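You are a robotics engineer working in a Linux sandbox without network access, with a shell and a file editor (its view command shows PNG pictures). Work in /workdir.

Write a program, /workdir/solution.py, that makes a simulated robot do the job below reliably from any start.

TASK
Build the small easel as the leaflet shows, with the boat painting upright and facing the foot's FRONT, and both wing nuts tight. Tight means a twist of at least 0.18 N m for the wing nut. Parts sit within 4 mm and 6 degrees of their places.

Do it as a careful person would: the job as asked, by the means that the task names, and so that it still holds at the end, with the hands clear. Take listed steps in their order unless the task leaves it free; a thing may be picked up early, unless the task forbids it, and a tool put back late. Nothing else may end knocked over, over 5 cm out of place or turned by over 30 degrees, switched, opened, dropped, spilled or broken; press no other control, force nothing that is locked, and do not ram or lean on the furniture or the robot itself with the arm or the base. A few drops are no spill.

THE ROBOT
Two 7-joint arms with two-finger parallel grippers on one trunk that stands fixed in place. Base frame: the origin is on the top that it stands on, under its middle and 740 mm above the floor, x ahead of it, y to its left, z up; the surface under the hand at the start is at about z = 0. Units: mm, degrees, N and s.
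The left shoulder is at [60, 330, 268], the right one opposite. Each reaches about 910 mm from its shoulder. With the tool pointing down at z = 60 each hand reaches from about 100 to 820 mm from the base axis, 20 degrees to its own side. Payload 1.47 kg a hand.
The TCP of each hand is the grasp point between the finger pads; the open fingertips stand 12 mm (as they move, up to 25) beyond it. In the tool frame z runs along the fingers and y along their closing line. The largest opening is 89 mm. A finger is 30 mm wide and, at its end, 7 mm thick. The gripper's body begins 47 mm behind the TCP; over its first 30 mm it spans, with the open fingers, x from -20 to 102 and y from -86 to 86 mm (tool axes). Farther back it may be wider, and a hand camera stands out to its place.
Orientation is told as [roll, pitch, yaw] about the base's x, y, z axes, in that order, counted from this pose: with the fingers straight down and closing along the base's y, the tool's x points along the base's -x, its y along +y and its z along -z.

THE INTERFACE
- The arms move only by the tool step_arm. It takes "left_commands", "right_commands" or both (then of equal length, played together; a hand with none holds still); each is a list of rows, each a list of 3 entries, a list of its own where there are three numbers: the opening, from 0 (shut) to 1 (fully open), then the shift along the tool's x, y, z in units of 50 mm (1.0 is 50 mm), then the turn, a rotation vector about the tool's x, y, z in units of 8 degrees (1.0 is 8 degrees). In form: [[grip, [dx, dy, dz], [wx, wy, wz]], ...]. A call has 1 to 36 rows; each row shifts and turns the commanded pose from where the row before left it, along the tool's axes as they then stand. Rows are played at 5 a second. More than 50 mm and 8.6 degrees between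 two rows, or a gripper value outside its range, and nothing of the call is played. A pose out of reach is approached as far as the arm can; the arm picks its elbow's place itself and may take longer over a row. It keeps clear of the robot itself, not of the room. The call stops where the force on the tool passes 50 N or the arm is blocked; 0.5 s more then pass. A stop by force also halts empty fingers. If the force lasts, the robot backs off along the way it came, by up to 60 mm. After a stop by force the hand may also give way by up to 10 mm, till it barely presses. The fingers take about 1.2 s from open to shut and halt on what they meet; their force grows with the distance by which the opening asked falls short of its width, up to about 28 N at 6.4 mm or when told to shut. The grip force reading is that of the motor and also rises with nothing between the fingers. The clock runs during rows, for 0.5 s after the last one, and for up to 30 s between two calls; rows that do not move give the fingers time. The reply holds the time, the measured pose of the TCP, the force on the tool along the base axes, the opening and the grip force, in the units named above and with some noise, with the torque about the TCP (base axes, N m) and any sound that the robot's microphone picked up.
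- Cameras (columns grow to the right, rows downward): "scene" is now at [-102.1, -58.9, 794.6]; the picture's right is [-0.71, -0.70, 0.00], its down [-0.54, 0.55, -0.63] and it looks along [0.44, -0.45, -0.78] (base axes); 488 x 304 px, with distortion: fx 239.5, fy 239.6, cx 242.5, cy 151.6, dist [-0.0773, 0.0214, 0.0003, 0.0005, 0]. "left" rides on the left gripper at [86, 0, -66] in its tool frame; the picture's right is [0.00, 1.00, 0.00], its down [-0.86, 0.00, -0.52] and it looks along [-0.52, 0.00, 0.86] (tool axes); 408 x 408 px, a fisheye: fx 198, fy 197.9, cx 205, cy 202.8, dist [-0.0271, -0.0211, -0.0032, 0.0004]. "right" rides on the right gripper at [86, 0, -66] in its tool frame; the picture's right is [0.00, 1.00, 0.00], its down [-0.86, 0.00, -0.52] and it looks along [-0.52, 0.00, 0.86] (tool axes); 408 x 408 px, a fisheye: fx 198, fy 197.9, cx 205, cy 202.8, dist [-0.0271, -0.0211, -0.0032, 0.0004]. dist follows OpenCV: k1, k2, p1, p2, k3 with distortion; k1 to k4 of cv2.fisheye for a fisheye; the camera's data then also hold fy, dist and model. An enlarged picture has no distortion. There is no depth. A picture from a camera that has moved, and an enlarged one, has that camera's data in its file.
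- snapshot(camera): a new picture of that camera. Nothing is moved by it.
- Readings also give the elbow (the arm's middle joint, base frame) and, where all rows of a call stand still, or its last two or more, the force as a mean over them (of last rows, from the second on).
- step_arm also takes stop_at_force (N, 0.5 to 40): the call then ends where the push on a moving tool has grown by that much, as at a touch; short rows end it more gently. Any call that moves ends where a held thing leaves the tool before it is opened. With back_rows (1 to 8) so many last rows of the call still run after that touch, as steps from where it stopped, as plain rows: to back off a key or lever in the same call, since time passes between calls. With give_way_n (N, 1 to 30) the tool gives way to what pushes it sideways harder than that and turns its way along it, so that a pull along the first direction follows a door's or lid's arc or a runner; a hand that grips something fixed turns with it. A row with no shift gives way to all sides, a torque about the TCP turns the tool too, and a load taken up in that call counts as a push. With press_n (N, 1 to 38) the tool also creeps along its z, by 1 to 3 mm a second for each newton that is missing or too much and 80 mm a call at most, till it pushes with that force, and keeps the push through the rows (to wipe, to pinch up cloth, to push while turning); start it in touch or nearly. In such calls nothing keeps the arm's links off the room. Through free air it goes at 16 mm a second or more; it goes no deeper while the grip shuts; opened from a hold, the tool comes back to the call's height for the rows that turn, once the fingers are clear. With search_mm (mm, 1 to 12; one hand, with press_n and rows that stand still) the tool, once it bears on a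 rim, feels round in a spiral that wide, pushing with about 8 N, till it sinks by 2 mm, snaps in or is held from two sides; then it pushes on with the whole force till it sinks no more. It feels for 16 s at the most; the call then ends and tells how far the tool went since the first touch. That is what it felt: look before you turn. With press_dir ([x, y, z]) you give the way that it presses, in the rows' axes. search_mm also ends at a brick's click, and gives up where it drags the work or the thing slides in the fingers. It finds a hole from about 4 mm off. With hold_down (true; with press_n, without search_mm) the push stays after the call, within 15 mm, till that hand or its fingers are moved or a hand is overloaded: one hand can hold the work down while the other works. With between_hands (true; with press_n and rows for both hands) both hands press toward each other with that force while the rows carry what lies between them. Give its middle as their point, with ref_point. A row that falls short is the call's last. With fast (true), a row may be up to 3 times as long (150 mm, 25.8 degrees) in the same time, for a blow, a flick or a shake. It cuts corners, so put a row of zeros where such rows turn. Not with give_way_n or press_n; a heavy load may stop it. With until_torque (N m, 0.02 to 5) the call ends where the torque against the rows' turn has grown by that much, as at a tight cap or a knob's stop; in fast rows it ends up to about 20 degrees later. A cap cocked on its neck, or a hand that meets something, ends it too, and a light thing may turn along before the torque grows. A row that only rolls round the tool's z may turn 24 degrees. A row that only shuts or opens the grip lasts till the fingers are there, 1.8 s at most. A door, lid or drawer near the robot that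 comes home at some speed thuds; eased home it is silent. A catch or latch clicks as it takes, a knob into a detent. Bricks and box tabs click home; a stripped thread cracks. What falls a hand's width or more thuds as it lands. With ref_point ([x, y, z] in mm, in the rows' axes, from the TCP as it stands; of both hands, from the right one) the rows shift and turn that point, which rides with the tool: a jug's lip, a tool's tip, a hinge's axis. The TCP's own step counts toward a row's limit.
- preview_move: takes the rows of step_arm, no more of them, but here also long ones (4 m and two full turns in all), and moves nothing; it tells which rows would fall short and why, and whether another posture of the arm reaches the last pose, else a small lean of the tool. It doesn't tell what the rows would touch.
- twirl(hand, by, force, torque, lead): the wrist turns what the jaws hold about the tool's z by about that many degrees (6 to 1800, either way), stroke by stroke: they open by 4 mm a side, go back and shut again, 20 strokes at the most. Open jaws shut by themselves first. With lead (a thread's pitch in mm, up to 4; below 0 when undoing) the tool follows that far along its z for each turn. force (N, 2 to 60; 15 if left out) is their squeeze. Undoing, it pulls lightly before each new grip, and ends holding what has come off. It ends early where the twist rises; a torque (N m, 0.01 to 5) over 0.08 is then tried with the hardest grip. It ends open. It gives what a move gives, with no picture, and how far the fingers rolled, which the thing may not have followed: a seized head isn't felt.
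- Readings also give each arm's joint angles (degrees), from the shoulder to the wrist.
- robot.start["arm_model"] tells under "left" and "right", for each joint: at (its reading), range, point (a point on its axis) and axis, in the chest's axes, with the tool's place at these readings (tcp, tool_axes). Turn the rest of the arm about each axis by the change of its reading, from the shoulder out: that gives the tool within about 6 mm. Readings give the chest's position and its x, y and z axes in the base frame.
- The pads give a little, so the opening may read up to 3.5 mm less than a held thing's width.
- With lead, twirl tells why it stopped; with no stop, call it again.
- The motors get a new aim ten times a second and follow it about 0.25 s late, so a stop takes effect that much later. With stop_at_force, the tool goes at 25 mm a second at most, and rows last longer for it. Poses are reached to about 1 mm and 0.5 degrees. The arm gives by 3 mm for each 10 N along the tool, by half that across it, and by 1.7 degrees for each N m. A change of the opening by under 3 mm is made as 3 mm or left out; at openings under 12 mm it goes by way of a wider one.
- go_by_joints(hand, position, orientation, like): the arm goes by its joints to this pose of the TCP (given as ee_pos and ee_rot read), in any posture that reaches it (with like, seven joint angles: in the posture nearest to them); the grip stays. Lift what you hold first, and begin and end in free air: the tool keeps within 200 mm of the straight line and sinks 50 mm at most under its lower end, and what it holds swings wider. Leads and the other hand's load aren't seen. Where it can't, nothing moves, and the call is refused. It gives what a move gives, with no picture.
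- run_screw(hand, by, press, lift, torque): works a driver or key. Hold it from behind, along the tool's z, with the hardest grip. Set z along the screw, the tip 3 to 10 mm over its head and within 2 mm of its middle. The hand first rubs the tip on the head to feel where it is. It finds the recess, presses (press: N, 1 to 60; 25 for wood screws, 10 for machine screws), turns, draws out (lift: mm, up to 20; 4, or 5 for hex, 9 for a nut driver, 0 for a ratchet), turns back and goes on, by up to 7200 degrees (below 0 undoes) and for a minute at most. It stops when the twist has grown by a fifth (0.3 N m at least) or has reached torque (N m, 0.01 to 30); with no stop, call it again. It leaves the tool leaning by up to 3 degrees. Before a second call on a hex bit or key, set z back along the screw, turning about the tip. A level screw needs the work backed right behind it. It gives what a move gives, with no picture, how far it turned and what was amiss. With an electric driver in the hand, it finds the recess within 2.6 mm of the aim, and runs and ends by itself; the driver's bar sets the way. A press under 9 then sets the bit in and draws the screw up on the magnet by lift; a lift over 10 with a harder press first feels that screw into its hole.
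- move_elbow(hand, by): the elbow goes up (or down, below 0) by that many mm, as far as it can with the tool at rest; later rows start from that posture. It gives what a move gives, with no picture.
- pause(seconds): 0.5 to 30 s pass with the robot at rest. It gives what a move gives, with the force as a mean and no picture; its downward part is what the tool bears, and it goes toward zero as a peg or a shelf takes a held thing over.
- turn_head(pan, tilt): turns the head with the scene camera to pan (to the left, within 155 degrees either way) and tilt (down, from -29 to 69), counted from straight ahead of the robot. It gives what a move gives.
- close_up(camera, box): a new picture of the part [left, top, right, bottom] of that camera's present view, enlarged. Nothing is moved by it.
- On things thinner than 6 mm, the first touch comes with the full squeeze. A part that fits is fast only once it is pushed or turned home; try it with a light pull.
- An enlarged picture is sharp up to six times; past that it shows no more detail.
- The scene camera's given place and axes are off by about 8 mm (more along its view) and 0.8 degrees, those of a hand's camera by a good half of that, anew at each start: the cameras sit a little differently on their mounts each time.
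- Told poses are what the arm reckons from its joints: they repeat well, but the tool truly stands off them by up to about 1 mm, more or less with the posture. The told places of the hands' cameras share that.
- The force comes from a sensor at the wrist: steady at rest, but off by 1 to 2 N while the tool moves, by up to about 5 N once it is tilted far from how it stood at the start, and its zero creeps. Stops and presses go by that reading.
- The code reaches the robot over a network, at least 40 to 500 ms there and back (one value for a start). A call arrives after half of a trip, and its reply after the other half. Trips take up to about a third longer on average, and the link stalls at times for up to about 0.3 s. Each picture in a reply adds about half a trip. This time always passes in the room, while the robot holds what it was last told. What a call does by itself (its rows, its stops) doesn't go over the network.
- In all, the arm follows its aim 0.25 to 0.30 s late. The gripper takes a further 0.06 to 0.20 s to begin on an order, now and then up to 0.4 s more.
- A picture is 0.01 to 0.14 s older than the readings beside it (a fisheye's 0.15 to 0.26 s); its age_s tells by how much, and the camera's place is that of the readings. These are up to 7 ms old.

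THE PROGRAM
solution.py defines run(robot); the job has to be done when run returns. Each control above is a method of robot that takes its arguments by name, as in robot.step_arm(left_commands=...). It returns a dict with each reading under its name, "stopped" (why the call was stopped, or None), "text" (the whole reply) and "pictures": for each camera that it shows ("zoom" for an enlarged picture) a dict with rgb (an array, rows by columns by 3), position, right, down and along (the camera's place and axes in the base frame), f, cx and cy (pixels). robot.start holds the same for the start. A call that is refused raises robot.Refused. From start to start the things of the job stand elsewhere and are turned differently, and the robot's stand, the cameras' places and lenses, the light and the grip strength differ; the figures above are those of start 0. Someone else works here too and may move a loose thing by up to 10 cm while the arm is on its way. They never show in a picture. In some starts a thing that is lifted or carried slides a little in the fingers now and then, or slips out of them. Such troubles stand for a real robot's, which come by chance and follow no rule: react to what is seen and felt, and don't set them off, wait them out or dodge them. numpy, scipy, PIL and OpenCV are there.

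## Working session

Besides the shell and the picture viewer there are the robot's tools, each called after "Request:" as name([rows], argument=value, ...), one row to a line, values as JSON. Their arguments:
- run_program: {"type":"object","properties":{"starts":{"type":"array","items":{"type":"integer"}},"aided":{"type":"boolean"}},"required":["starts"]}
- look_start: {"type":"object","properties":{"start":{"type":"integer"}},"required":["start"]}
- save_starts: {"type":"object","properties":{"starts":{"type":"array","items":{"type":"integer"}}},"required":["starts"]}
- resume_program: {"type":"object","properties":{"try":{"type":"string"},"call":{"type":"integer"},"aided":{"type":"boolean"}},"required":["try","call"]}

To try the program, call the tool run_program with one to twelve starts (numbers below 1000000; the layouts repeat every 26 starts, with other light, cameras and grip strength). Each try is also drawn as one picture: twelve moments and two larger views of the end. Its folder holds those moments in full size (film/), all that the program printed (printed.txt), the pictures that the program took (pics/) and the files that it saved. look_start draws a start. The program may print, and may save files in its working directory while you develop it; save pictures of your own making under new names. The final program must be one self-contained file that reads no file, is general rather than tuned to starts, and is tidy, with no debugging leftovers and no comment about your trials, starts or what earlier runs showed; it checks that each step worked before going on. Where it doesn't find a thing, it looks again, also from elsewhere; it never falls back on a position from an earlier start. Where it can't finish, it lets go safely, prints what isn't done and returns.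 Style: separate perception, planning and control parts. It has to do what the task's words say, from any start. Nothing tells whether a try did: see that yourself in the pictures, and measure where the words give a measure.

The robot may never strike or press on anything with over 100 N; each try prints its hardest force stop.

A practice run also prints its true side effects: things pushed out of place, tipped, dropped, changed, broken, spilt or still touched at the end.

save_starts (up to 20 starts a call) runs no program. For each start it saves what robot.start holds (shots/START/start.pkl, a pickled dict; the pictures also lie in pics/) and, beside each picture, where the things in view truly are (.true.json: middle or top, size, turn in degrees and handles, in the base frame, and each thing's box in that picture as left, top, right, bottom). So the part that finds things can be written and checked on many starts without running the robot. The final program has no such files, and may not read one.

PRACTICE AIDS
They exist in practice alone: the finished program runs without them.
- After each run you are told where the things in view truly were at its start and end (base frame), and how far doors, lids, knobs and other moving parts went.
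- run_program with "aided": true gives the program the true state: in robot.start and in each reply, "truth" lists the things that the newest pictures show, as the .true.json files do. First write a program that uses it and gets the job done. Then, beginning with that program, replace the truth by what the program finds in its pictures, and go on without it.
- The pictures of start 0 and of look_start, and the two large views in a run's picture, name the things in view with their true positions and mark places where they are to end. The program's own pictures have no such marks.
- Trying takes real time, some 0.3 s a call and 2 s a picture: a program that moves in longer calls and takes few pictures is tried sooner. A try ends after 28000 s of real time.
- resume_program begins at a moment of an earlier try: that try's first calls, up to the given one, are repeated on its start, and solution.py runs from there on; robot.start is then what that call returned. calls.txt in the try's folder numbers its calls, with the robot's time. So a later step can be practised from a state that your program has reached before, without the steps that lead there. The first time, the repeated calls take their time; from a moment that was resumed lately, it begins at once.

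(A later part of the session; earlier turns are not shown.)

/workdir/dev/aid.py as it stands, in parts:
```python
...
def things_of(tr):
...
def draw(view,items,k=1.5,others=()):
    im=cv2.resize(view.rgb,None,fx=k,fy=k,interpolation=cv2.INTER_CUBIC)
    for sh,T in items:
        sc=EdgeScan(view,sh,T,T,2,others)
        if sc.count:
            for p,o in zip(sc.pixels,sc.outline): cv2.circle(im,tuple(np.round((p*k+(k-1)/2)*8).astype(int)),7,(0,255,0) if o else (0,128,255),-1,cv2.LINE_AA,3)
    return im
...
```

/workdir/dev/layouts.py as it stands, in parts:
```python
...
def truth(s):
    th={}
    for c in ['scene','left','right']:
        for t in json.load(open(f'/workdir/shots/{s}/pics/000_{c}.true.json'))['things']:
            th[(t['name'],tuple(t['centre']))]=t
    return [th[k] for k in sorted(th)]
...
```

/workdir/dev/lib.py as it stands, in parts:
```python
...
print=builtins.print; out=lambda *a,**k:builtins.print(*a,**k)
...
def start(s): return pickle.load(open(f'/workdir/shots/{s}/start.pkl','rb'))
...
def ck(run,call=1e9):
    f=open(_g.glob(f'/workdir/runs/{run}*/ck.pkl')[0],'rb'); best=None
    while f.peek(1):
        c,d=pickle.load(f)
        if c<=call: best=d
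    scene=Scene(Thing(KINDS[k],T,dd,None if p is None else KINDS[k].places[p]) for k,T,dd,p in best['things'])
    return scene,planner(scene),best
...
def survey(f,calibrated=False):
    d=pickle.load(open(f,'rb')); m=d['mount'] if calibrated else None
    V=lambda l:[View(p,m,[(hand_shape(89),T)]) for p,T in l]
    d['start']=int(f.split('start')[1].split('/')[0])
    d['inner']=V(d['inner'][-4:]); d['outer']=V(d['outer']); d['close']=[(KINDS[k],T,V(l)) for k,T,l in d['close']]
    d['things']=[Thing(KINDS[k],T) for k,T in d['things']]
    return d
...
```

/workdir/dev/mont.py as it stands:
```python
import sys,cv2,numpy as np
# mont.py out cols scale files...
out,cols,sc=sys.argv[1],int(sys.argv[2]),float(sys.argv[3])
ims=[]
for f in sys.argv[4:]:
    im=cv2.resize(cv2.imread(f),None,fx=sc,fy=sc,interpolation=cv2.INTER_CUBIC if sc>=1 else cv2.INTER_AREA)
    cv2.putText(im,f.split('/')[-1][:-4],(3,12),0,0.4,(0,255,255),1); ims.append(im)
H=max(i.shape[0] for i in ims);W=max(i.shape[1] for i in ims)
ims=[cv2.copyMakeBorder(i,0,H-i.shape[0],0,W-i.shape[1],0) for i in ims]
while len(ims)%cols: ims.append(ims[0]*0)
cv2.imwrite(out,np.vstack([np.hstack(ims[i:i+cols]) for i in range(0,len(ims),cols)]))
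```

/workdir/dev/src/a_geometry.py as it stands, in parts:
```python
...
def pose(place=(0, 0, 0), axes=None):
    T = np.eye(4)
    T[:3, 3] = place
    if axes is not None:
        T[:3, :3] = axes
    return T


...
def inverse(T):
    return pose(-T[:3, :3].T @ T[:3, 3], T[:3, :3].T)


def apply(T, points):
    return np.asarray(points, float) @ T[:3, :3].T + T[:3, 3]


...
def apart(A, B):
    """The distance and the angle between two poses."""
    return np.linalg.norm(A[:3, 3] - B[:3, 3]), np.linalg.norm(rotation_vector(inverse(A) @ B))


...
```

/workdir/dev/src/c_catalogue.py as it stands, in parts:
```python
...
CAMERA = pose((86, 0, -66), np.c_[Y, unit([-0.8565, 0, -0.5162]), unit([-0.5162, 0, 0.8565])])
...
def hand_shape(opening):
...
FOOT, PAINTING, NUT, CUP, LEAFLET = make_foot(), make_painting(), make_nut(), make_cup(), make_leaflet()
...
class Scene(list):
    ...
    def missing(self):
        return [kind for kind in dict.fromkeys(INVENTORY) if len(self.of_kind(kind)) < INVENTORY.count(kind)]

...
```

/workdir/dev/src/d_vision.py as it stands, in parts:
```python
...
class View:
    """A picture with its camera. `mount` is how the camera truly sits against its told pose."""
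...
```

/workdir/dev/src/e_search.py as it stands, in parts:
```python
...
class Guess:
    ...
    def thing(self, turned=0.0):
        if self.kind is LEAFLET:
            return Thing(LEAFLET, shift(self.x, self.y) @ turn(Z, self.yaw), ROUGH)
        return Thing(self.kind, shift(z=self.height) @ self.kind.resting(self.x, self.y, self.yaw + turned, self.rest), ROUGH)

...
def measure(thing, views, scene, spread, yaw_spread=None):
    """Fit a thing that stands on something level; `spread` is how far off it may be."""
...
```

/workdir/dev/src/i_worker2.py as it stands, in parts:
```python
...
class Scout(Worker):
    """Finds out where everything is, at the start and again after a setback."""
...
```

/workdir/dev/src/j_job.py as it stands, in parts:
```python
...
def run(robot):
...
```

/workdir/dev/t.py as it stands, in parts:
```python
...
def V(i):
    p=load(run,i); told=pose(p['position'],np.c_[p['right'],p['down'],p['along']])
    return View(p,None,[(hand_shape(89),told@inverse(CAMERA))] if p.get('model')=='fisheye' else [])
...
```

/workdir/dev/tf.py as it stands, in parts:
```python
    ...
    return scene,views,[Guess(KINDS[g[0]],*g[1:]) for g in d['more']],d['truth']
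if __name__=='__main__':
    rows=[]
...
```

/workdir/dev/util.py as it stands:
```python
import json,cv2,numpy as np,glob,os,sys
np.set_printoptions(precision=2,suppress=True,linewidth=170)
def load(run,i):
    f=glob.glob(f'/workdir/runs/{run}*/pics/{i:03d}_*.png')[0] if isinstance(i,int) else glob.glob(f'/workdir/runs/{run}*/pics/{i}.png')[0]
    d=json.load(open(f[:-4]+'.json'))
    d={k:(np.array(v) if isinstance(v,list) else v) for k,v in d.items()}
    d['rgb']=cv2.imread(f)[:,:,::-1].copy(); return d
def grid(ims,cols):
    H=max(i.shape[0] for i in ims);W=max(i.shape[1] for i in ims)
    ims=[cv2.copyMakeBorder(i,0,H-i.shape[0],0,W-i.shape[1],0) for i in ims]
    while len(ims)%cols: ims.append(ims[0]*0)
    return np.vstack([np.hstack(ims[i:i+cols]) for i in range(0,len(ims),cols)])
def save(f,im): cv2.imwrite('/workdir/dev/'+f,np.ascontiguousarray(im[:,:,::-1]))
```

```bash
cd /workdir/dev; ls ../runs/058_start149 | grep -vE "^[nk][0-9]"; grep -E "final painting|confirm False" ../runs/058_start149/log.txt | cut -c1-150; echo; grep -vE "^\s+\[\(|socket|hold#|truth-fit|tighten|stroke|final" ../runs/058_start151/log.txt | cut -c1-170 | awk '/^       /{n++; if(n>3) next} /^\[/{n=0} {print}' | sed -n 1,70p
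```

```text
calls.txt
ck.pkl
film
film.png
log.txt
pics
printed.txt
solution.py
final painting 6 0.97 622 [-0.5 -0.   0.6 -0.2  0.1 -0.2] False
final painting 4 1.0 176 [-9.2 -1.1  1.  -0.2 -0.   0.5] False
final painting 4 0.94 370 [ 0.1 -0.1  0.9 -0.2  0.   0.3] False
final painting 4 0.98 251 [-13.6  -2.   -0.2   0.1  -0.1   0.8] False
final painting 4 0.97 376 [-0.1 -0.   0.7 -0.2  0.   0.4] False
final painting 4 0.99 253 [-13.4  -2.   -0.    0.    0.    0.7] False
final painting 4 0.94 367 [ 0.1 -0.   0.8 -0.2  0.   0.3] False
final painting 4 0.99 256 [-13.6  -2.   -0.4   0.1  -0.1   0.7] False
final painting 4 0.95 375 [ 0.1  0.1  1.  -0.2 -0.   0.3] False
final painting 4 0.99 249 [-13.5  -1.9  -0.5   0.1  -0.    0.6] False
final painting 4 0.95 376 [ 0.1 -0.   0.9 -0.1  0.   0.3] False
final painting 4 0.98 232 [-13.5  -1.8  -0.    0.1   0.    0.6] False
final painting 4 0.96 384 [ 0.1  0.   1.  -0.2 -0.   0.3] False
final painting 4 1.0 256 [-13.5  -2.   -0.1   0.1  -0.1   0.9] False

   recognise [('dipper cup', 0, 0.6)] -> none
calib 7 [-1.89 -6.34 -0.31 -0.12  0.39  0.32  5.11  1.66 -1.02 -0.05 -0.08 -0.21] [0.7 0.7 0.1 0.2 0.4 0.4 0.6] [np.float64(0.89), np.float64(0.96), np.float64(0.93), np.
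[121] move canvas clamp False 2.21 [ 29.  18.   0. 120.  -0.  42. -13.]
[127] sight#1 canvas clamp sup 1.00 n 363 [-0.37  1.22  0.05  0.01 -0.02 -0.06]
[133] sight#2 canvas clamp sup 0.98 n 179 [-0.   -0.41  0.46 -0.01  0.01  0.01]
[135] closed 45.9 [ 0.  -0.2  0.3] [ 0.68 -0.3   0.37  0.    0.01 -0.12]
[140] SLID#3 canvas clamp sup 1.00 n 106 [ 1.7  -0.04  3.67  0.01  0.19  0.02]
[144] put [ 0.57  0.08  0.24  0.09  0.19 -0.12] [0.1 0.4 0.1]
[149] sight#4 canvas clamp sup 1.00 n 364 [ 0.27  0.32  0.27  0.02 -0.01 -0.09]
[149] plan back rail 0.0 1.55 38 [ 63. -25.   0. 168.  -0.  38. -93.] [  16.   40.    0.   84.   -0.   56. -118.]
[155] sight#5 back rail sup 0.99 n 203 [ 0.09  0.32 -0.12  0.    0.01  0.04]
[161] sight#6 back rail sup 1.00 n 108 [ 0.18  0.16  0.13 -0.02 -0.05 -0.03]
[163] closed 16.0 [0.2 0.1 0.2] [-0.65 -0.23  0.08 -0.2   0.14 -0.03]
resync 1.14 0.32
[184] down [-0.72  0.07 11.54 -0.24  0.09  0.02] [-0.1  0.2 -0.3] [-0.02 -0.01 -0.01] True
[187] SLID#9 back rail sup 1.00 n 53 [ 0.27  0.07  0.2   0.   -1.    0.12]
[191] down [-0.76  0.38 11.05 -0.05  0.09  0.3 ] [ 0.1 -0.1 -0.6] [0.01 0.04 0.  ] True
[198] down [-0.98 -0.33 -0.98  0.06  0.47 -0.28] [-0.1 -0.3  3.1] [0.15 0.23 0.04] False
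[206] sight#12 back rail sup 0.95 n 194 [-0.42 -0.29  0.15 -0.03 -0.03 -0.1 ]
[206] confirm True 0.53 0.11
[206] plan upright 1 1.92 42 [ -16.   39.    0.   96.   66.   43. -112.] [  1.  15.   0. 119.  72.  31.  78.]
[212] sight#13 upright sup 0.98 n 321 [ 0.08  1.    0.    0.   -0.    0.07]
[218] sight#14 upright sup 0.97 n 150 [ 0.61  0.39 -0.03 -0.    0.    0.05]
[220] closed 20.1 [-0.3  0.2  0. ] [-0.04 -0.09 -0.61 -0.07  0.11 -0.13]
[238] down [ 0.61  0.72 -0.09  0.05 -0.14 -0.  ] [-0.2  0.9  0.6] [-0.03  0.04 -0.01] True
[244] sight#18 upright sup 0.81 n 292 [-0.06 -0.29  0.28 -0.07 -0.02  0.22]
[244] confirm True 0.51 0.23
[244] plan upright 1 2.99 42 [ -11.   36.    0.  100.   67.   44. -115.] [  -3.   14.    0.  126.  -98.  -31. -117.]
[251] sight#19 upright sup 0.97 n 311 [ 0.5   1.23  0.01  0.01 -0.01  0.04]
[257] sight#20 upright sup 0.95 n 146 [-0.12  0.11 -0.01  0.   -0.   -0.03]
[259] closed 20.1 [0.1 0.4 0.1] [ 0.37  0.34 -0.11  0.01 -0.02 -0.2 ]
REFUSED [ -5.  15.   0. 111. -61.  -7. -95.] [  -1.   10.    0.  116. -120.  -35.  -91.]
[276] SLID#22 upright sup 1.00 n 126 [ 0.12  0.14  3.73  0.06  0.71 -0.03]
[281] down [ 0.34  0.69 -0.34  0.19 -0.06 -0.2 ] [-0.2  0.4  0. ] [-0.03  0.02  0.  ] True
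[287] sight#24 upright sup 0.83 n 286 [-0.49 -0.84  0.06 -0.07 -0.02 -0.01]
[287] confirm True 1.08 0.07
[287] move ledge True 4.7 [-12.  62.   0.  56. -10.  32.  18.]
[293] sight#25 ledge sup 0.86 n 603 [-0.35  0.93  0.02 -0.    0.   -0.05]
[299] sight#26 ledge sup 0.96 n 289 [-0.73 -0.19  0.2   0.01 -0.01  0.02]
[301] pulled None [ 0.2 -0.4  0.2] 88.7
[306] sight#27 ledge sup 0.94 n 601 [ 1.19  0.93  0.03 -0.   -0.    0.3 ]
[306] plan ledge 0.0 0.94 76 [ -7.  60.   0.  51.  -0.  70. -58.] [11. 20.  0. 81. -0. 79. 57.]
[312] sight#28 ledge sup 0.83 n 790 [-0.09 -0.36  0.17 -0.01  0.   -0.03]
[318] sight#29 ledge sup 0.84 n 369 [-0.03  0.23  0.1  -0.01 -0.01 -0.04]
[320] closed 54.1 [-0.6  0.6  1. ] [ 0.26  0.14  0.12  0.02 -0.09 -0.05]
Setback: the arm was stopped on its way: stopped (right hand): the held thing left the tool; the commanded pose is now the measured one.
[322] SETBACK the arm was stopped on its way: stopped (right hand): the held thing left the tool; the commanded pose is now the measured one stopped (right hand): the hel
       ledge sup 1.00 merit 0.832 low -8.3 [ 746. -432.    2.] [ 0. -0. -1.]
       ledge sup 1.00 merit 0.831 low -8.3 [ 746. -432.    2.] [ 0. -0. -1.]
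       ledge sup 1.00 merit 0.828 low -8.3 [ 746. -432.    2.] [ 0.  0. -1.]
[358] fallen ledge 0.84 3 None
       ledge sup 1.00 merit 0.833 low -8.5 [ 746. -432.    2.] [ 0.  0. -1.]
       ledge sup 1.00 merit 0.831 low -8.4 [ 746. -432.    2.] [ 0.  0. -1.]
       ledge sup 1.00 merit 0.828 low -8.4 [ 746. -432.    2.] [ 0.  0. -1.]
[382] fallen ledge 0.79 2 None
       ledge sup 1.00 merit 0.842 low -8.5 [ 747. -432.    2.] [ 0. -0. -1.]
       ledge sup 1.00 merit 0.842 low -8.5 [ 747. -432.    2.] [ 0. -0. -1.]
       ledge sup 1.00 merit 0.841 low -8.5 [ 747. -432.    2.] [ 0. -0. -1.]
[413] fallen ledge 0.79 3 None
Setback: no loose ledge is in sight.
[428] SETBACK no loose ledge is in sight None [ 450.4 -130.7  331.4] 88.7
doubtful painting 0.49
       ledge sup 1.00 merit 0.804 low -8.5 [ 746. -432.    2.] [-0. -0. -1.]
       ledge sup 1.00 merit 0.804 low -8.5 [ 746. -432.    2.] [-0. -0. -1.]
       ledge sup 1.00 merit 0.800 low -8.5 [ 746. -432.    2.] [-0. -0. -1.]
[455] fallen ledge 0.84 2 None
[470] fallen ledge 0.27 2 None
       ledge sup 1.00 merit 0.849 low -8.4 [ 747. -432.    2.] [ 0.  0. -1.]
       ledge sup 1.00 merit 0.849 low -8.4 [ 747. -432.    2.] [ 0.  0. -1.]
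       ledge sup 1.00 merit 0.847 low -8.4 [ 747. -432.    2.] [ 0. -0. -1.]
```

```bash
cd /workdir/dev; grep -vE "^\s+\[\(|socket|hold#|truth-fit|tighten|stroke|final|^       " ../runs/058_start153/log.txt | cut -c1-170 | sed -n 1,32p; echo; grep -B14 -A8 "SETBACK" ../runs/058_start154/log.txt | cut -c1-200
```

```text
calib 7 [-2.48 -0.35  6.8  -0.17  0.04  0.08 -3.18  0.96 -6.34  0.06  0.05 -0.09] [0.6 0.3 0.3 0.5 0.3 0.2 0.3] [np.float64(0.93), np.float64(0.98), np.float64(0.97), np.
Setback: the arm has no way to fit the back rail.
[155] SETBACK the arm has no way to fit the back rail None [ 673.7 -346.7  273.5] 88.8
doubtful back rail 0.55
[191] fallen ledge 0.55 2 (array([ 812., -501.,   11.]), array([ 0., -0.,  1.]))
Setback: the arm has no way to fit the back rail.
[191] SETBACK the arm has no way to fit the back rail None [ 761.6 -360.7  188.4] 88.8
doubtful back rail 0.58
[226] fallen back rail 0.87 3 (array([388., -52.,  13.]), array([ 0., -0.,  1.]))
[226] plan back rail 0.0 0.3 38 [ 40.   6.   0. 136.  -0.  38. -35.] [   2.   11.    0.  130.   -0.   39. -124.]
[231] sight#1 back rail sup 1.00 n 203 [-0.11  0.4  -0.09 -0.01  0.   -0.07]
[237] sight#2 back rail sup 1.00 n 102 [ 0.34 -0.23 -0.11 -0.03  0.01  0.12]
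[239] closed 16.1 [-0.5 -0.2  0.1] [ 0.2  -0.31  0.09 -0.2   0.04  0.07]
[257] down [ 0.01 -0.22 11.45 -0.04 -0.01  0.08] [-0.5  0.  -0.2] [ 0.01 -0.07 -0.02] True
[260] SLID#5 back rail sup 1.00 n 53 [ 0.11 -0.14  1.73 -0.02 -0.63  0.05]
[264] down [-0.32 -0.34 -1.78 -0.25 -0.59  0.23] [-1.3 -0.6  3.6] [ 0.24  0.12 -0.07] False
[272] sight#7 back rail sup 0.98 n 200 [ 0.25 -0.07 -0.04 -0.01 -0.01  0.32]
[272] confirm True 0.27 0.32
[272] plan upright 0 2.07 42 [-14.  42.   0.  88.  48.  40. -92.] [-12.   5.   0. 135.  94.  38.  53.]
[278] sight#8 upright sup 0.96 n 388 [ 0.65  0.19  0.19 -0.01  0.01  0.  ]
[284] sight#9 upright sup 0.99 n 160 [ 0.29 -0.09  0.03  0.   -0.01  0.15]
[286] closed 20.0 [-1.   0.3  0. ] [-0.02 -0.2  -0.05 -0.19 -0.19  0.27]
[303] down [ 0.83  0.43  0.    0.03 -0.15 -0.07] [-0.8  0.1  0.2] [-0.01 -0.05 -0.11] True
[309] sight#13 upright sup 0.84 n 295 [ 0.94  0.36  0.29 -0.04 -0.01 -0.05]
[309] confirm True 1.03 0.06
[309] plan upright 1 3.11 42 [ -22.   26.    0.  115.   71.   44. -123.] [ 20.  49.   0.  56. -13. 117. -17.]
[316] sight#14 upright sup 0.98 n 331 [ 1.42  0.89  0.02  0.01 -0.01  0.04]
[322] sight#15 upright sup 0.93 n 147 [ 0.06 -0.1   0.02  0.   -0.    0.01]
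[324] closed 20.0 [-0.7  0.6  0.5] [-0.14  0.04  0.07 -0.21 -0.03 -0.09]
[342] down [ 0.51  0.32 -0.14  0.09 -0.08  0.09] [-0.2 -1.   0.7] [ 0.12 -0.01 -0.11] True
[348] sight#19 upright sup 0.96 n 242 [ 0.86  0.96 -0.11  0.06  0.04 -0.01]
[348] confirm True 1.33 0.07

[402] sight#44 painting sup 0.95 n 195 [-0.18 -0.44 -0.21 -0.02 -0.02  0.  ]
[402] confirm True 0.53 0.02
[402] plan canvas clamp 0.0 0.6 68 [ 73.  13.   0. 126.  -0.  40.  53.] [   5.   12.    0.   91.    0.   77. -127.]
[409] sight#45 canvas clamp sup 0.55 n 170 [-0.23  0.21 -0.13  0.   -0.01 -0.  ]
[415] sight#46 canvas clamp sup 0.56 n 87 [ 0.08 -0.26  0.02  0.   -0.    0.01]
[417] closed 46.0 [-0.3  0.2  0.6] [-0.01 -0.05 -0.29  0.   -0.23 -0.01]
[430] socket#47 upright sup 1.00 n 249 [ 0.91  0.12 -0.21 -0.01  0.02  0.15]
[430] socket#48 upright sup 0.98 n 202 [ 0.55  0.16  0.07 -0.02 -0.06  0.03]
    [(0.68, 0.515, [-0.4, 0.1, 0.1]), (0.69, 0.542, [-0.4, 0.7, 0.5]), (0.69, 0.551, [-0.4, 0.7, 0.5])]
[432] hold#49 canvas clamp sup 0.68 n 54 [-0.43 -0.37  0.14 -0.01  0.07 -0.06]
[437] down [-0.61 -0.24 21.8  -0.41  0.23  0.09] [-0.2 -0.2  0.8] [-0.08 -0.13  0.01] True
    [(0.24, 0.144, [-0.3, 0.0, -0.0]), (0.35, 0.214, [-0.4, -5.8, 7.2]), (0.45, 0.258, [-6.9, -2.0, -5.4])]
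[440] SLID#50 canvas clamp sup 0.35 n 27 [-0.39 -0.36 -5.76 -0.01  7.18 -0.12]
Setback: the canvas clamp does not sit in the fingers as it should.
[440] SETBACK the canvas clamp does not sit in the fingers as it should None [ 599.4 -280.   222.6] 46.0
[448] put [-0.38  0.12 14.46  0.09  0.06  0.07] [-0.5  0.4 -0.6]
       canvas clamp sup 0.99 merit 0.832 low -0.2 [238. 138.  11.] [0. 0. 1.]
       canvas clamp sup 0.98 merit 0.831 low -0.2 [238. 138.  11.] [0. 0. 1.]
       canvas clamp sup 0.98 merit 0.830 low -0.2 [238. 138.  11.] [0. 0. 1.]
       canvas clamp sup 0.83 merit 0.627 low -0.3 [238. 138.  11.] [-0. -0.  1.]
       canvas clamp sup 0.83 merit 0.625 low -0.3 [238. 138.  11.] [-0. -0.  1.]
       canvas clamp sup 0.99 merit 0.832 low -0.2 [238. 138.  11.] [0. 0. 1.]
       canvas clamp sup 0.99 merit 0.832 low -0.2 [238. 138.  11.] [0. 0. 1.]
```

```bash
cd /workdir/dev; head -12 ../runs/058_start154/log.txt | cut -c1-170; cat > ts.py <<'E'
# offline first survey, replayed from the pictures of earlier tries
from lib import *
from multiprocessing import Pool
import io,contextlib,re
class R: pass
def stored(run):
    fs=sorted(_g.glob(f'/workdir/runs/{run}/pics/*.png'),key=lambda f:int(os.path.basename(f).split('_')[0]))
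    names=[os.path.basename(f)[:-4] for f in fs if not os.path.basename(f).startswith('000')]
    groups=[]
    for n in names:
        if n.endswith('zoom'):
            if len(groups[-1])==2: break
            groups[-1].append(n)
        else: groups.append([n])
    out=[]
    for g in groups:
        ps=[load(run,n) for n in g]; told=pose(ps[0]['position'],np.c_[ps[0]['right'],ps[0]['down'],ps[0]['along']])
        out.append([View(p,None,[(hand_shape(89),told@inverse(CAMERA))]) for p in ps])
    return out
class Fake(Scout):
    def __init__(s,run):
        r=R(); s.layout=int(run.split('start')[1])%26; r.start=start(s.layout); Scout.__init__(s,r); s.arm.jaws=lambda o:None; s.arm.glide=lambda *a,**k:None
        s.groups=stored(run); s.n=0; s.true_mount=ck(run)[2]['mount']
    def visit(s,target,distance,slants,**k):
        def miss(v): C=v.camera; return np.linalg.norm(C[:3,3]+C[:3,2]*(C[2,3]-target[2])/-C[2,2]-target)
        best=min(s.groups,key=lambda g:miss(g[0])+200*((len(g)==2)!=(distance==460)))
        s.cur=best if miss(best[0])<(55 if distance==460 else 100) else None
        if distance==460:
            s.n+=1
            if s.cur is None: print('false look',target.round())
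        elif distance!=500: print('visit',distance)
        return s.cur is not None
    def pictures(s,*a,**k): return list(s.cur)
    def calibrate(s): s.arm.mount=s.true_mount; s.calibrated=True
def job(run):
    b=Fake(run); t0=time.time(); o=io.StringIO(); true=things_of(truth(b.layout))
    with contextlib.redirect_stdout(o):
        try: b.survey()
        except Setback as e: print(e)
    out=f"{run} n{b.n} missing {[k.name for k in b.scene.missing()]} "
    for t in b.scene:
        k=t.kind; M=pose(k.shape.middle)
        if k is LEAFLET: continue
        e=min((apart(t.pose@M,u.pose@tw@M) for u in true if u.kind is k for tw in k.twins),key=sum)
        if e[0]>4 or (e[1]>3 and k not in(CUP,NUT)) : out+=' %s %.1f/%.1f'%(k.name[:5],*e)
    return out+' %ds '%(time.time()-t0)+o.getvalue().replace('\n',';')
if __name__=='__main__':
    cv2.setNumThreads(1)
    runs=[os.path.basename(d) for a in sys.argv[1:] for d in sorted(_g.glob(f'/workdir/runs/{a}*'))]
    with Pool(2) as p:
        for o in p.imap(job,runs): print(o,flush=True)
E
OMP_NUM_THREADS=1 timeout 560 python ts.py 058 056| cut -c1-330
```

```text
calib 7 [-0.43 -1.74 -2.47  0.02  0.1   0.03  1.86 -0.52  2.49  0.07 -0.01 -0.02] [0.5 0.7 0.4 0.8 0.4 0.3 1. ] [np.float64(0.91), np.float64(0.93), np.float64(0.98), np.
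[107] move ledge False 6.12 [-15.  75. -35.  32.  65.  77. -91.]
[113] sight#1 ledge sup 0.87 n 688 [-0.37 -0.11 -0.09  0.01 -0.01  0.02]
[119] sight#2 ledge sup 0.78 n 288 [-0.57  0.03 -0.09 -0.02  0.   -0.24]
[121] closed 54.0 [ 0.9 -0.6  2.4] [ 0.72  0.2  -0.68  0.   -0.   -0.34]
    [(0.87, 0.636, [0.2, 0.1, -0.0]), (0.88, 0.643, [0.3, 0.4, 0.1]), (0.89, 0.644, [0.5, 0.5, 0.0])]
[127] hold#3 ledge sup 0.87 n 237 [ 0.23  0.32  0.07 -0.03 -0.04  0.16]
[131] put [-0.1  -0.4  -0.5   0.15 -0.26 -0.06] [0.1 0.2 0.1]
[136] sight#4 ledge sup 0.92 n 688 [ 0.48  0.09 -0.08 -0.   -0.01 -0.06]
[136] move canvas clamp False 0.26 [ 21.  12.   0. 128.  -0.  40. -24.]
[144] sight#5 canvas clamp sup 0.98 n 357 [-0.36 -0.42 -0.03  0.02 -0.02 -0.03]
[150] sight#6 canvas clamp sup 0.59 n 91 [-7.45 -0.51 -0.11  0.   -0.01 -1.32]Traceback (most recent call last):
  File "/workdir/dev/ts.py", line 49, in <module>
    runs=[os.path.basename(d) for a in sys.argv[1:] for d in sorted(_g.glob(f'/workdir/runs/{a}*'))]
                                                                    ^^
NameError: name '_g' is not defined
```

```bash
cd /workdir/dev; sed -i 's/^import io,contextlib,re/import io,contextlib,re,glob as _g/' ts.py; sed -n 12,19p ../runs/058_start154/log.txt | cut -c1-170; R=../runs/058_start154; python mont.py m.png 3 0.55 $R/n005* $R/n006*jpg $R/n007*jpg $R/n008*jpg $R/n045*jpg $R/n046*jpg 2>/dev/null || python mont.py m.png 3 0.55 $R/n00[5-8]*jpg $R/n04[56]*jpg; OMP_NUM_THREADS=1 timeout 560 python ts.py 058 056| cut -c1-330
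```

```text
[150] sight#6 canvas clamp sup 0.59 n 91 [-7.45 -0.51 -0.11  0.   -0.01 -1.32]
[152] closed 46.0 [-0.2  0.6  0.4] [ 5.63  5.03 -0.4   0.01 -0.14 -1.15]
    [(0.68, 0.507, [0.7, 0.3, -0.0]), (0.68, 0.536, [0.7, 0.8, 0.3]), (0.68, 0.54, [0.8, 0.9, 0.4])]
[157] hold#7 canvas clamp sup 0.68 n 52 [ 0.66  0.4   0.32  0.01 -0.03  0.05]
[161] put [ 0.62  0.   -0.3   0.11 -0.17  0.25] [0.1 0.4 0.5]
[166] sight#8 canvas clamp sup 0.56 n 174 [ 0.29  0.1  -0.14  0.   -0.01  0.19]
[166] plan back rail 0.0 0.15 38 [ 46.  25.   0. 108.   0.  46.  89.] [  0.  15.   0. 124.   0.  41.  47.]
[171] sight#9 back rail sup 1.00 n 204 [-0.12 -0.1  -0.18 -0.01 -0.01 -0.1 ]
058_start149 n14 missing []  23s 
058_start150 n14 missing []  24s 
058_start151 n16 missing []  24s    recognise [('dipper cup', 0, 0.6)] -> none;false look [ 606. -820.    0.];   recognise [('dipper cup', 0, 0.6)] -> none;
058_start152 n14 missing []  26s 
058_start153 n13 missing ['ledge']  back  612.7/18.2 30s visit 480;visit 480;visit 480;visit 450;visit 450;visit 450;visit 450;visit 450;
058_start154 n14 missing []  24s 
058_start155 n14 missing []  25s 
058_start157 n14 missing []  24s 
056_start0 n14 missing []  24s 
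056_start1 n14 missing []  paint 6.8/0.3 23s 
```

View /workdir/dev/m.png

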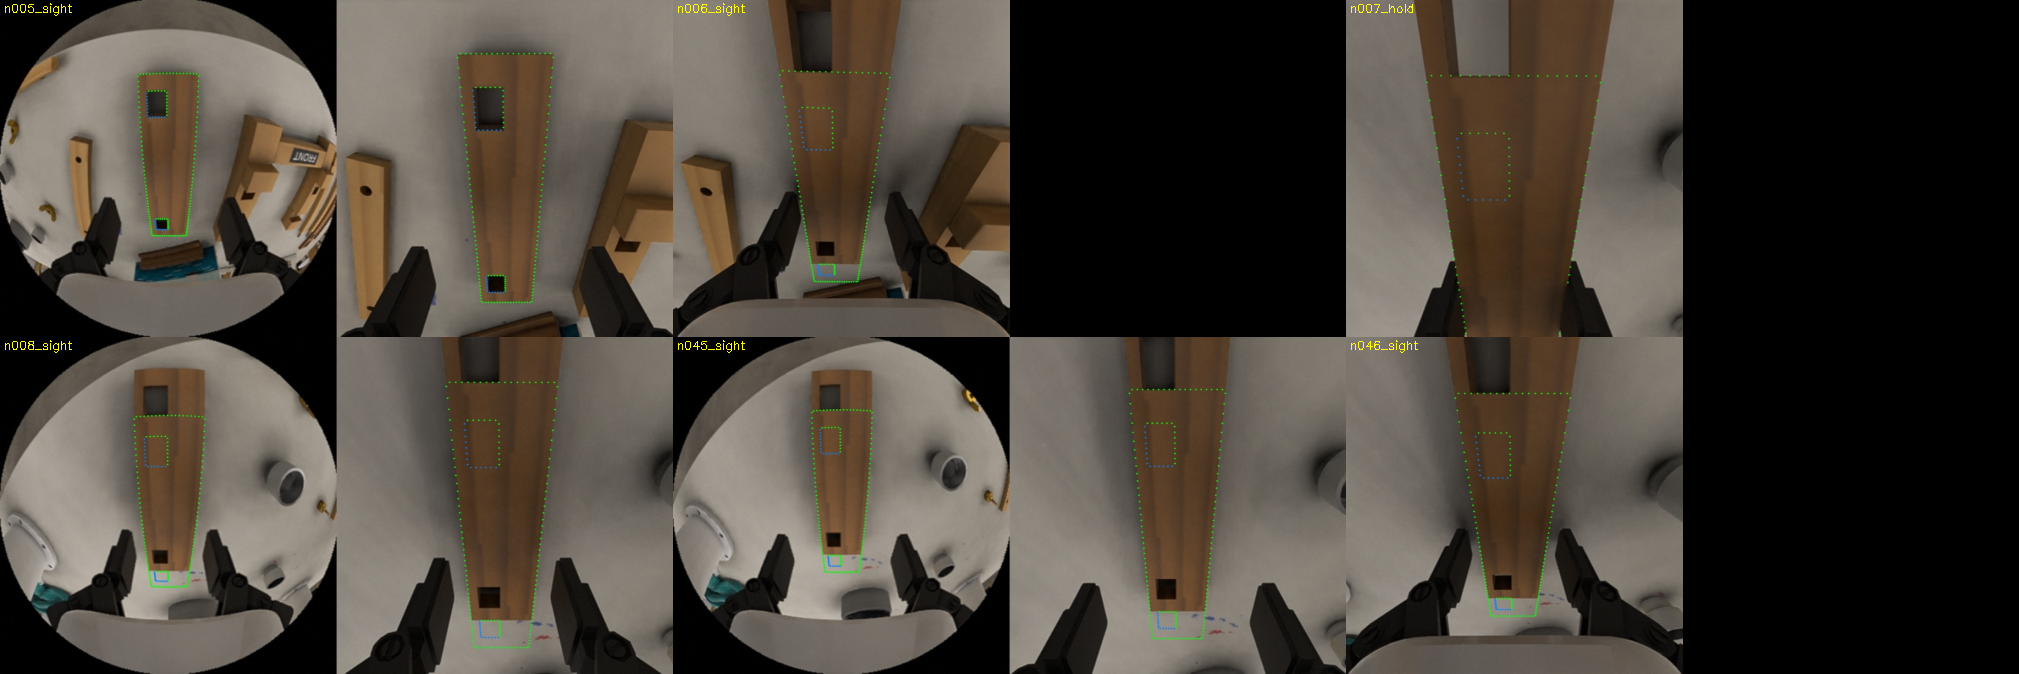

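```bash
cd /workdir/dev; cat > t.py <<'E'
import glob,re,collections,numpy as np
S=collections.defaultdict(list)
for d in sorted(glob.glob('/workdir/runs/0[45]*_*')):
    if d.split('/')[-1]<'046': continue
    try: L=open(d+'/log.txt').read().splitlines()
    except: continue
    n=0; after=False
    for l in L:
        if re.match(r'\[\d+\] (plan|move)',l): n=0; after=False
        if re.match(r'\[\d+\] down',l): after=True
        m=re.match(r'\[\d+\] (sight|hold|SLID)#(\d+) ([a-z ]+) sup ([\d.]+)',l)
        if m:
            tag='hold' if m.group(1)!='sight' else ('conf' if after else 's%d'%min(n,2)); n+=m.group(1)=='sight'
            S[m.group(3),tag].append((float(m.group(4)),d.split('/')[-1]+'#'+m.group(2)))
for k in sorted(S):
    v=sorted(S[k]); print(k,len(v),'med',v[len(v)//2][0],[a for a,b in v[:7]],[b for a,b in v[:2] if .4<a<.75])
E
python t.py
cat > t2.py <<'E'
from ts import *
import ts
b=Fake('058_start153')
orig=ts.Scout.identify
def ident(s,rivals,views):
    th=orig(s,rivals,views)
    if rivals[0].x>760:
        print([(g.kind.name,g.x,g.y,round(g.yaw),round(float(g.score),2)) for g in rivals],'->',th and th.kind.name)
        for g in rivals:
            for t in(0,180):
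                f=measure(g.thing(t),views,s.scene,8); print('   ',g.kind.name,t,round(f.support,2),round(f.merit,2),f.points,apply(f.pose,g.kind.shape.middle))
        save('m.png',grid([draw(v,[(th.kind.shape,th.pose)]) for v in views],2))
    return th
ts.Scout.identify=ident
b.survey()
E
python t2.py | grep -v visit | cut -c1-420
```

```text
('back rail', 'conf') 27 med 0.95 [0.62, 0.63, 0.64, 0.68, 0.9, 0.93, 0.93] ['052_start144#58', '052_start144#92']
('back rail', 'hold') 140 med 0.94 [0.6, 0.61, 0.64, 0.65, 0.65, 0.67, 0.68] ['052_start144#30', '052_start144#64']
('back rail', 's0') 40 med 0.98 [0.0, 0.45, 0.5, 0.63, 0.65, 0.65, 0.67] ['055_start1#1']
('back rail', 's1') 37 med 1.0 [0.11, 0.57, 0.58, 0.58, 0.6, 0.61, 0.84] ['052_start144#10']
('back rail', 's2') 2 med 0.99 [0.99, 0.99] []
('canvas clamp', 'conf') 22 med 0.97 [0.9, 0.93, 0.94, 0.94, 0.95, 0.95, 0.95] []
('canvas clamp', 'hold') 51 med 0.97 [0.35, 0.68, 0.68, 0.83, 0.86, 0.86, 0.86] ['058_start154#49']
('canvas clamp', 's0') 32 med 1.0 [0.18, 0.33, 0.55, 0.96, 0.98, 0.98, 0.98] []
('canvas clamp', 's1') 29 med 1.0 [0.56, 0.59, 0.96, 0.98, 0.99, 0.99, 0.99] ['058_start154#46', '058_start154#6']
('canvas clamp', 's2') 5 med 1.0 [0.56, 0.98, 1.0, 1.0, 1.0] ['058_start154#8']
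('dipper cup', 'conf') 44 med 0.85 [0.74, 0.75, 0.75, 0.77, 0.78, 0.78, 0.78] ['058_start155#67']
('dipper cup', 'hold') 90 med 0.88 [0.71, 0.72, 0.72, 0.72, 0.73, 0.73, 0.74] ['052_start142#92', '046_start140#70']
('dipper cup', 's0') 51 med 0.84 [0.71, 0.76, 0.77, 0.78, 0.8, 0.8, 0.8] ['057_start0#11']
('dipper cup', 's1') 51 med 0.94 [0.88, 0.9, 0.91, 0.91, 0.91, 0.91, 0.92] []
('dipper cup', 's2') 2 med 0.91 [0.78, 0.91] []
('foot', 's0') 2 med 0.99 [0.96, 0.99] []
('foot', 's1') 2 med 0.98 [0.97, 0.98] []
('foot', 's2') 2 med 0.98 [0.97, 0.98] []
('head rail', 'conf') 22 med 0.98 [0.94, 0.94, 0.95, 0.96, 0.96, 0.96, 0.96] []
('head rail', 'hold') 46 med 0.98 [0.86, 0.93, 0.94, 0.95, 0.95, 0.97, 0.97] []
('head rail', 's0') 28 med 1.0 [0.96, 1.0, 1.0, 1.0, 1.0, 1.0, 1.0] []
('head rail', 's1') 28 med 1.0 [1.0, 1.0, 1.0, 1.0, 1.0, 1.0, 1.0] []
('head rail', 's2') 2 med 1.0 [1.0, 1.0] []
('ledge', 'conf') 22 med 0.83 [0.73, 0.75, 0.75, 0.76, 0.78, 0.79, 0.79] ['056_start0#43']
('ledge', 'hold') 52 med 0.84 [0.53, 0.65, 0.66, 0.66, 0.7, 0.7, 0.71] ['052_start156#28', '046_start137#40']
('ledge', 's0') 44 med 0.88 [0.72, 0.77, 0.83, 0.83, 0.83, 0.83, 0.83] ['058_start150#27']
('ledge', 's1') 44 med 0.89 [0.75, 0.77, 0.77, 0.78, 0.79, 0.79, 0.8] []
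('ledge', 's2') 20 med 0.91 [0.62, 0.8, 0.82, 0.82, 0.84, 0.86, 0.86] ['052_start145#3']
('painting', 'conf') 22 med 0.95 [0.87, 0.88, 0.91, 0.92, 0.93, 0.93, 0.93] []
('painting', 'hold') 46 med 0.97 [0.84, 0.87, 0.89, 0.92, 0.92, 0.93, 0.93] []
('painting', 's0') 24 med 0.86 [0.63, 0.72, 0.75, 0.78, 0.78, 0.8, 0.82] ['052_start148#38', '046_start139#29']
('painting', 's1') 24 med 0.95 [0.62, 0.87, 0.88, 0.89, 0.91, 0.91, 0.91] ['053_start0#2']
('upright', 'conf') 47 med 0.86 [0.71, 0.78, 0.8, 0.8, 0.81, 0.81, 0.82] ['052_start148#21']
('upright', 'hold') 115 med 0.98 [0.58, 0.59, 0.6, 0.61, 0.61, 0.61, 0.62] ['052_start146#27', '052_start148#26']
('upright', 's0') 52 med 0.97 [0.84, 0.93, 0.95, 0.95, 0.95, 0.96, 0.96] []
('upright', 's1') 52 med 0.97 [0.88, 0.89, 0.93, 0.93, 0.93, 0.95, 0.95] []
('upright', 's2') 2 med 0.98 [0.95, 0.98] []
('wing nut', 'conf') 44 med 0.87 [0.3, 0.33, 0.33, 0.34, 0.35, 0.37, 0.37] []
('wing nut', 'hold') 101 med 0.98 [0.86, 0.91, 0.93, 0.93, 0.94, 0.94, 0.96] []
('wing nut', 's0') 61 med 0.95 [0.0, 0.86, 0.89, 0.9, 0.91, 0.92, 0.92] []
('wing nut', 's1') 60 med 1.0 [0.1, 0.97, 0.97, 0.99, 0.99, 0.99, 0.99] []
('wing nut', 's2') 12 med 0.84 [0.75, 0.77, 0.78, 0.79, 0.82, 0.82, 0.84] []
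[('ledge', np.float64(816.0), np.float64(-502.0), 60, 0.81), ('back rail', np.float64(771.0), np.float64(-535.0), 58, 0.5), ('back rail', np.float64(807.0), np.float64(-553.0), 58, 0.5), ('back rail', np.float64(825.0), np.float64(-448.0), 58, 0.49)] -> back rail
    ledge 0 0.62 0.32 477 [ 812.95 -502.34   14.36]
    ledge 180 0.81 0.52 688 [ 812.49 -503.     16.81]
    back rail 0 0.89 0.74 172 [ 772.31 -532.59   13.68]
    back rail 180 0.89 0.74 172 [ 772.31 -532.59   13.68]
    back rail 0 0.89 0.47 141 [ 803.52 -552.74   11.52]
    back rail 180 0.89 0.47 141 [ 803.52 -552.74   11.52]
    back rail 0 0.89 0.74 172 [ 821.72 -453.63   13.7 ]
    back rail 180 0.89 0.74 172 [ 821.72 -453.63   13.7 ]
```

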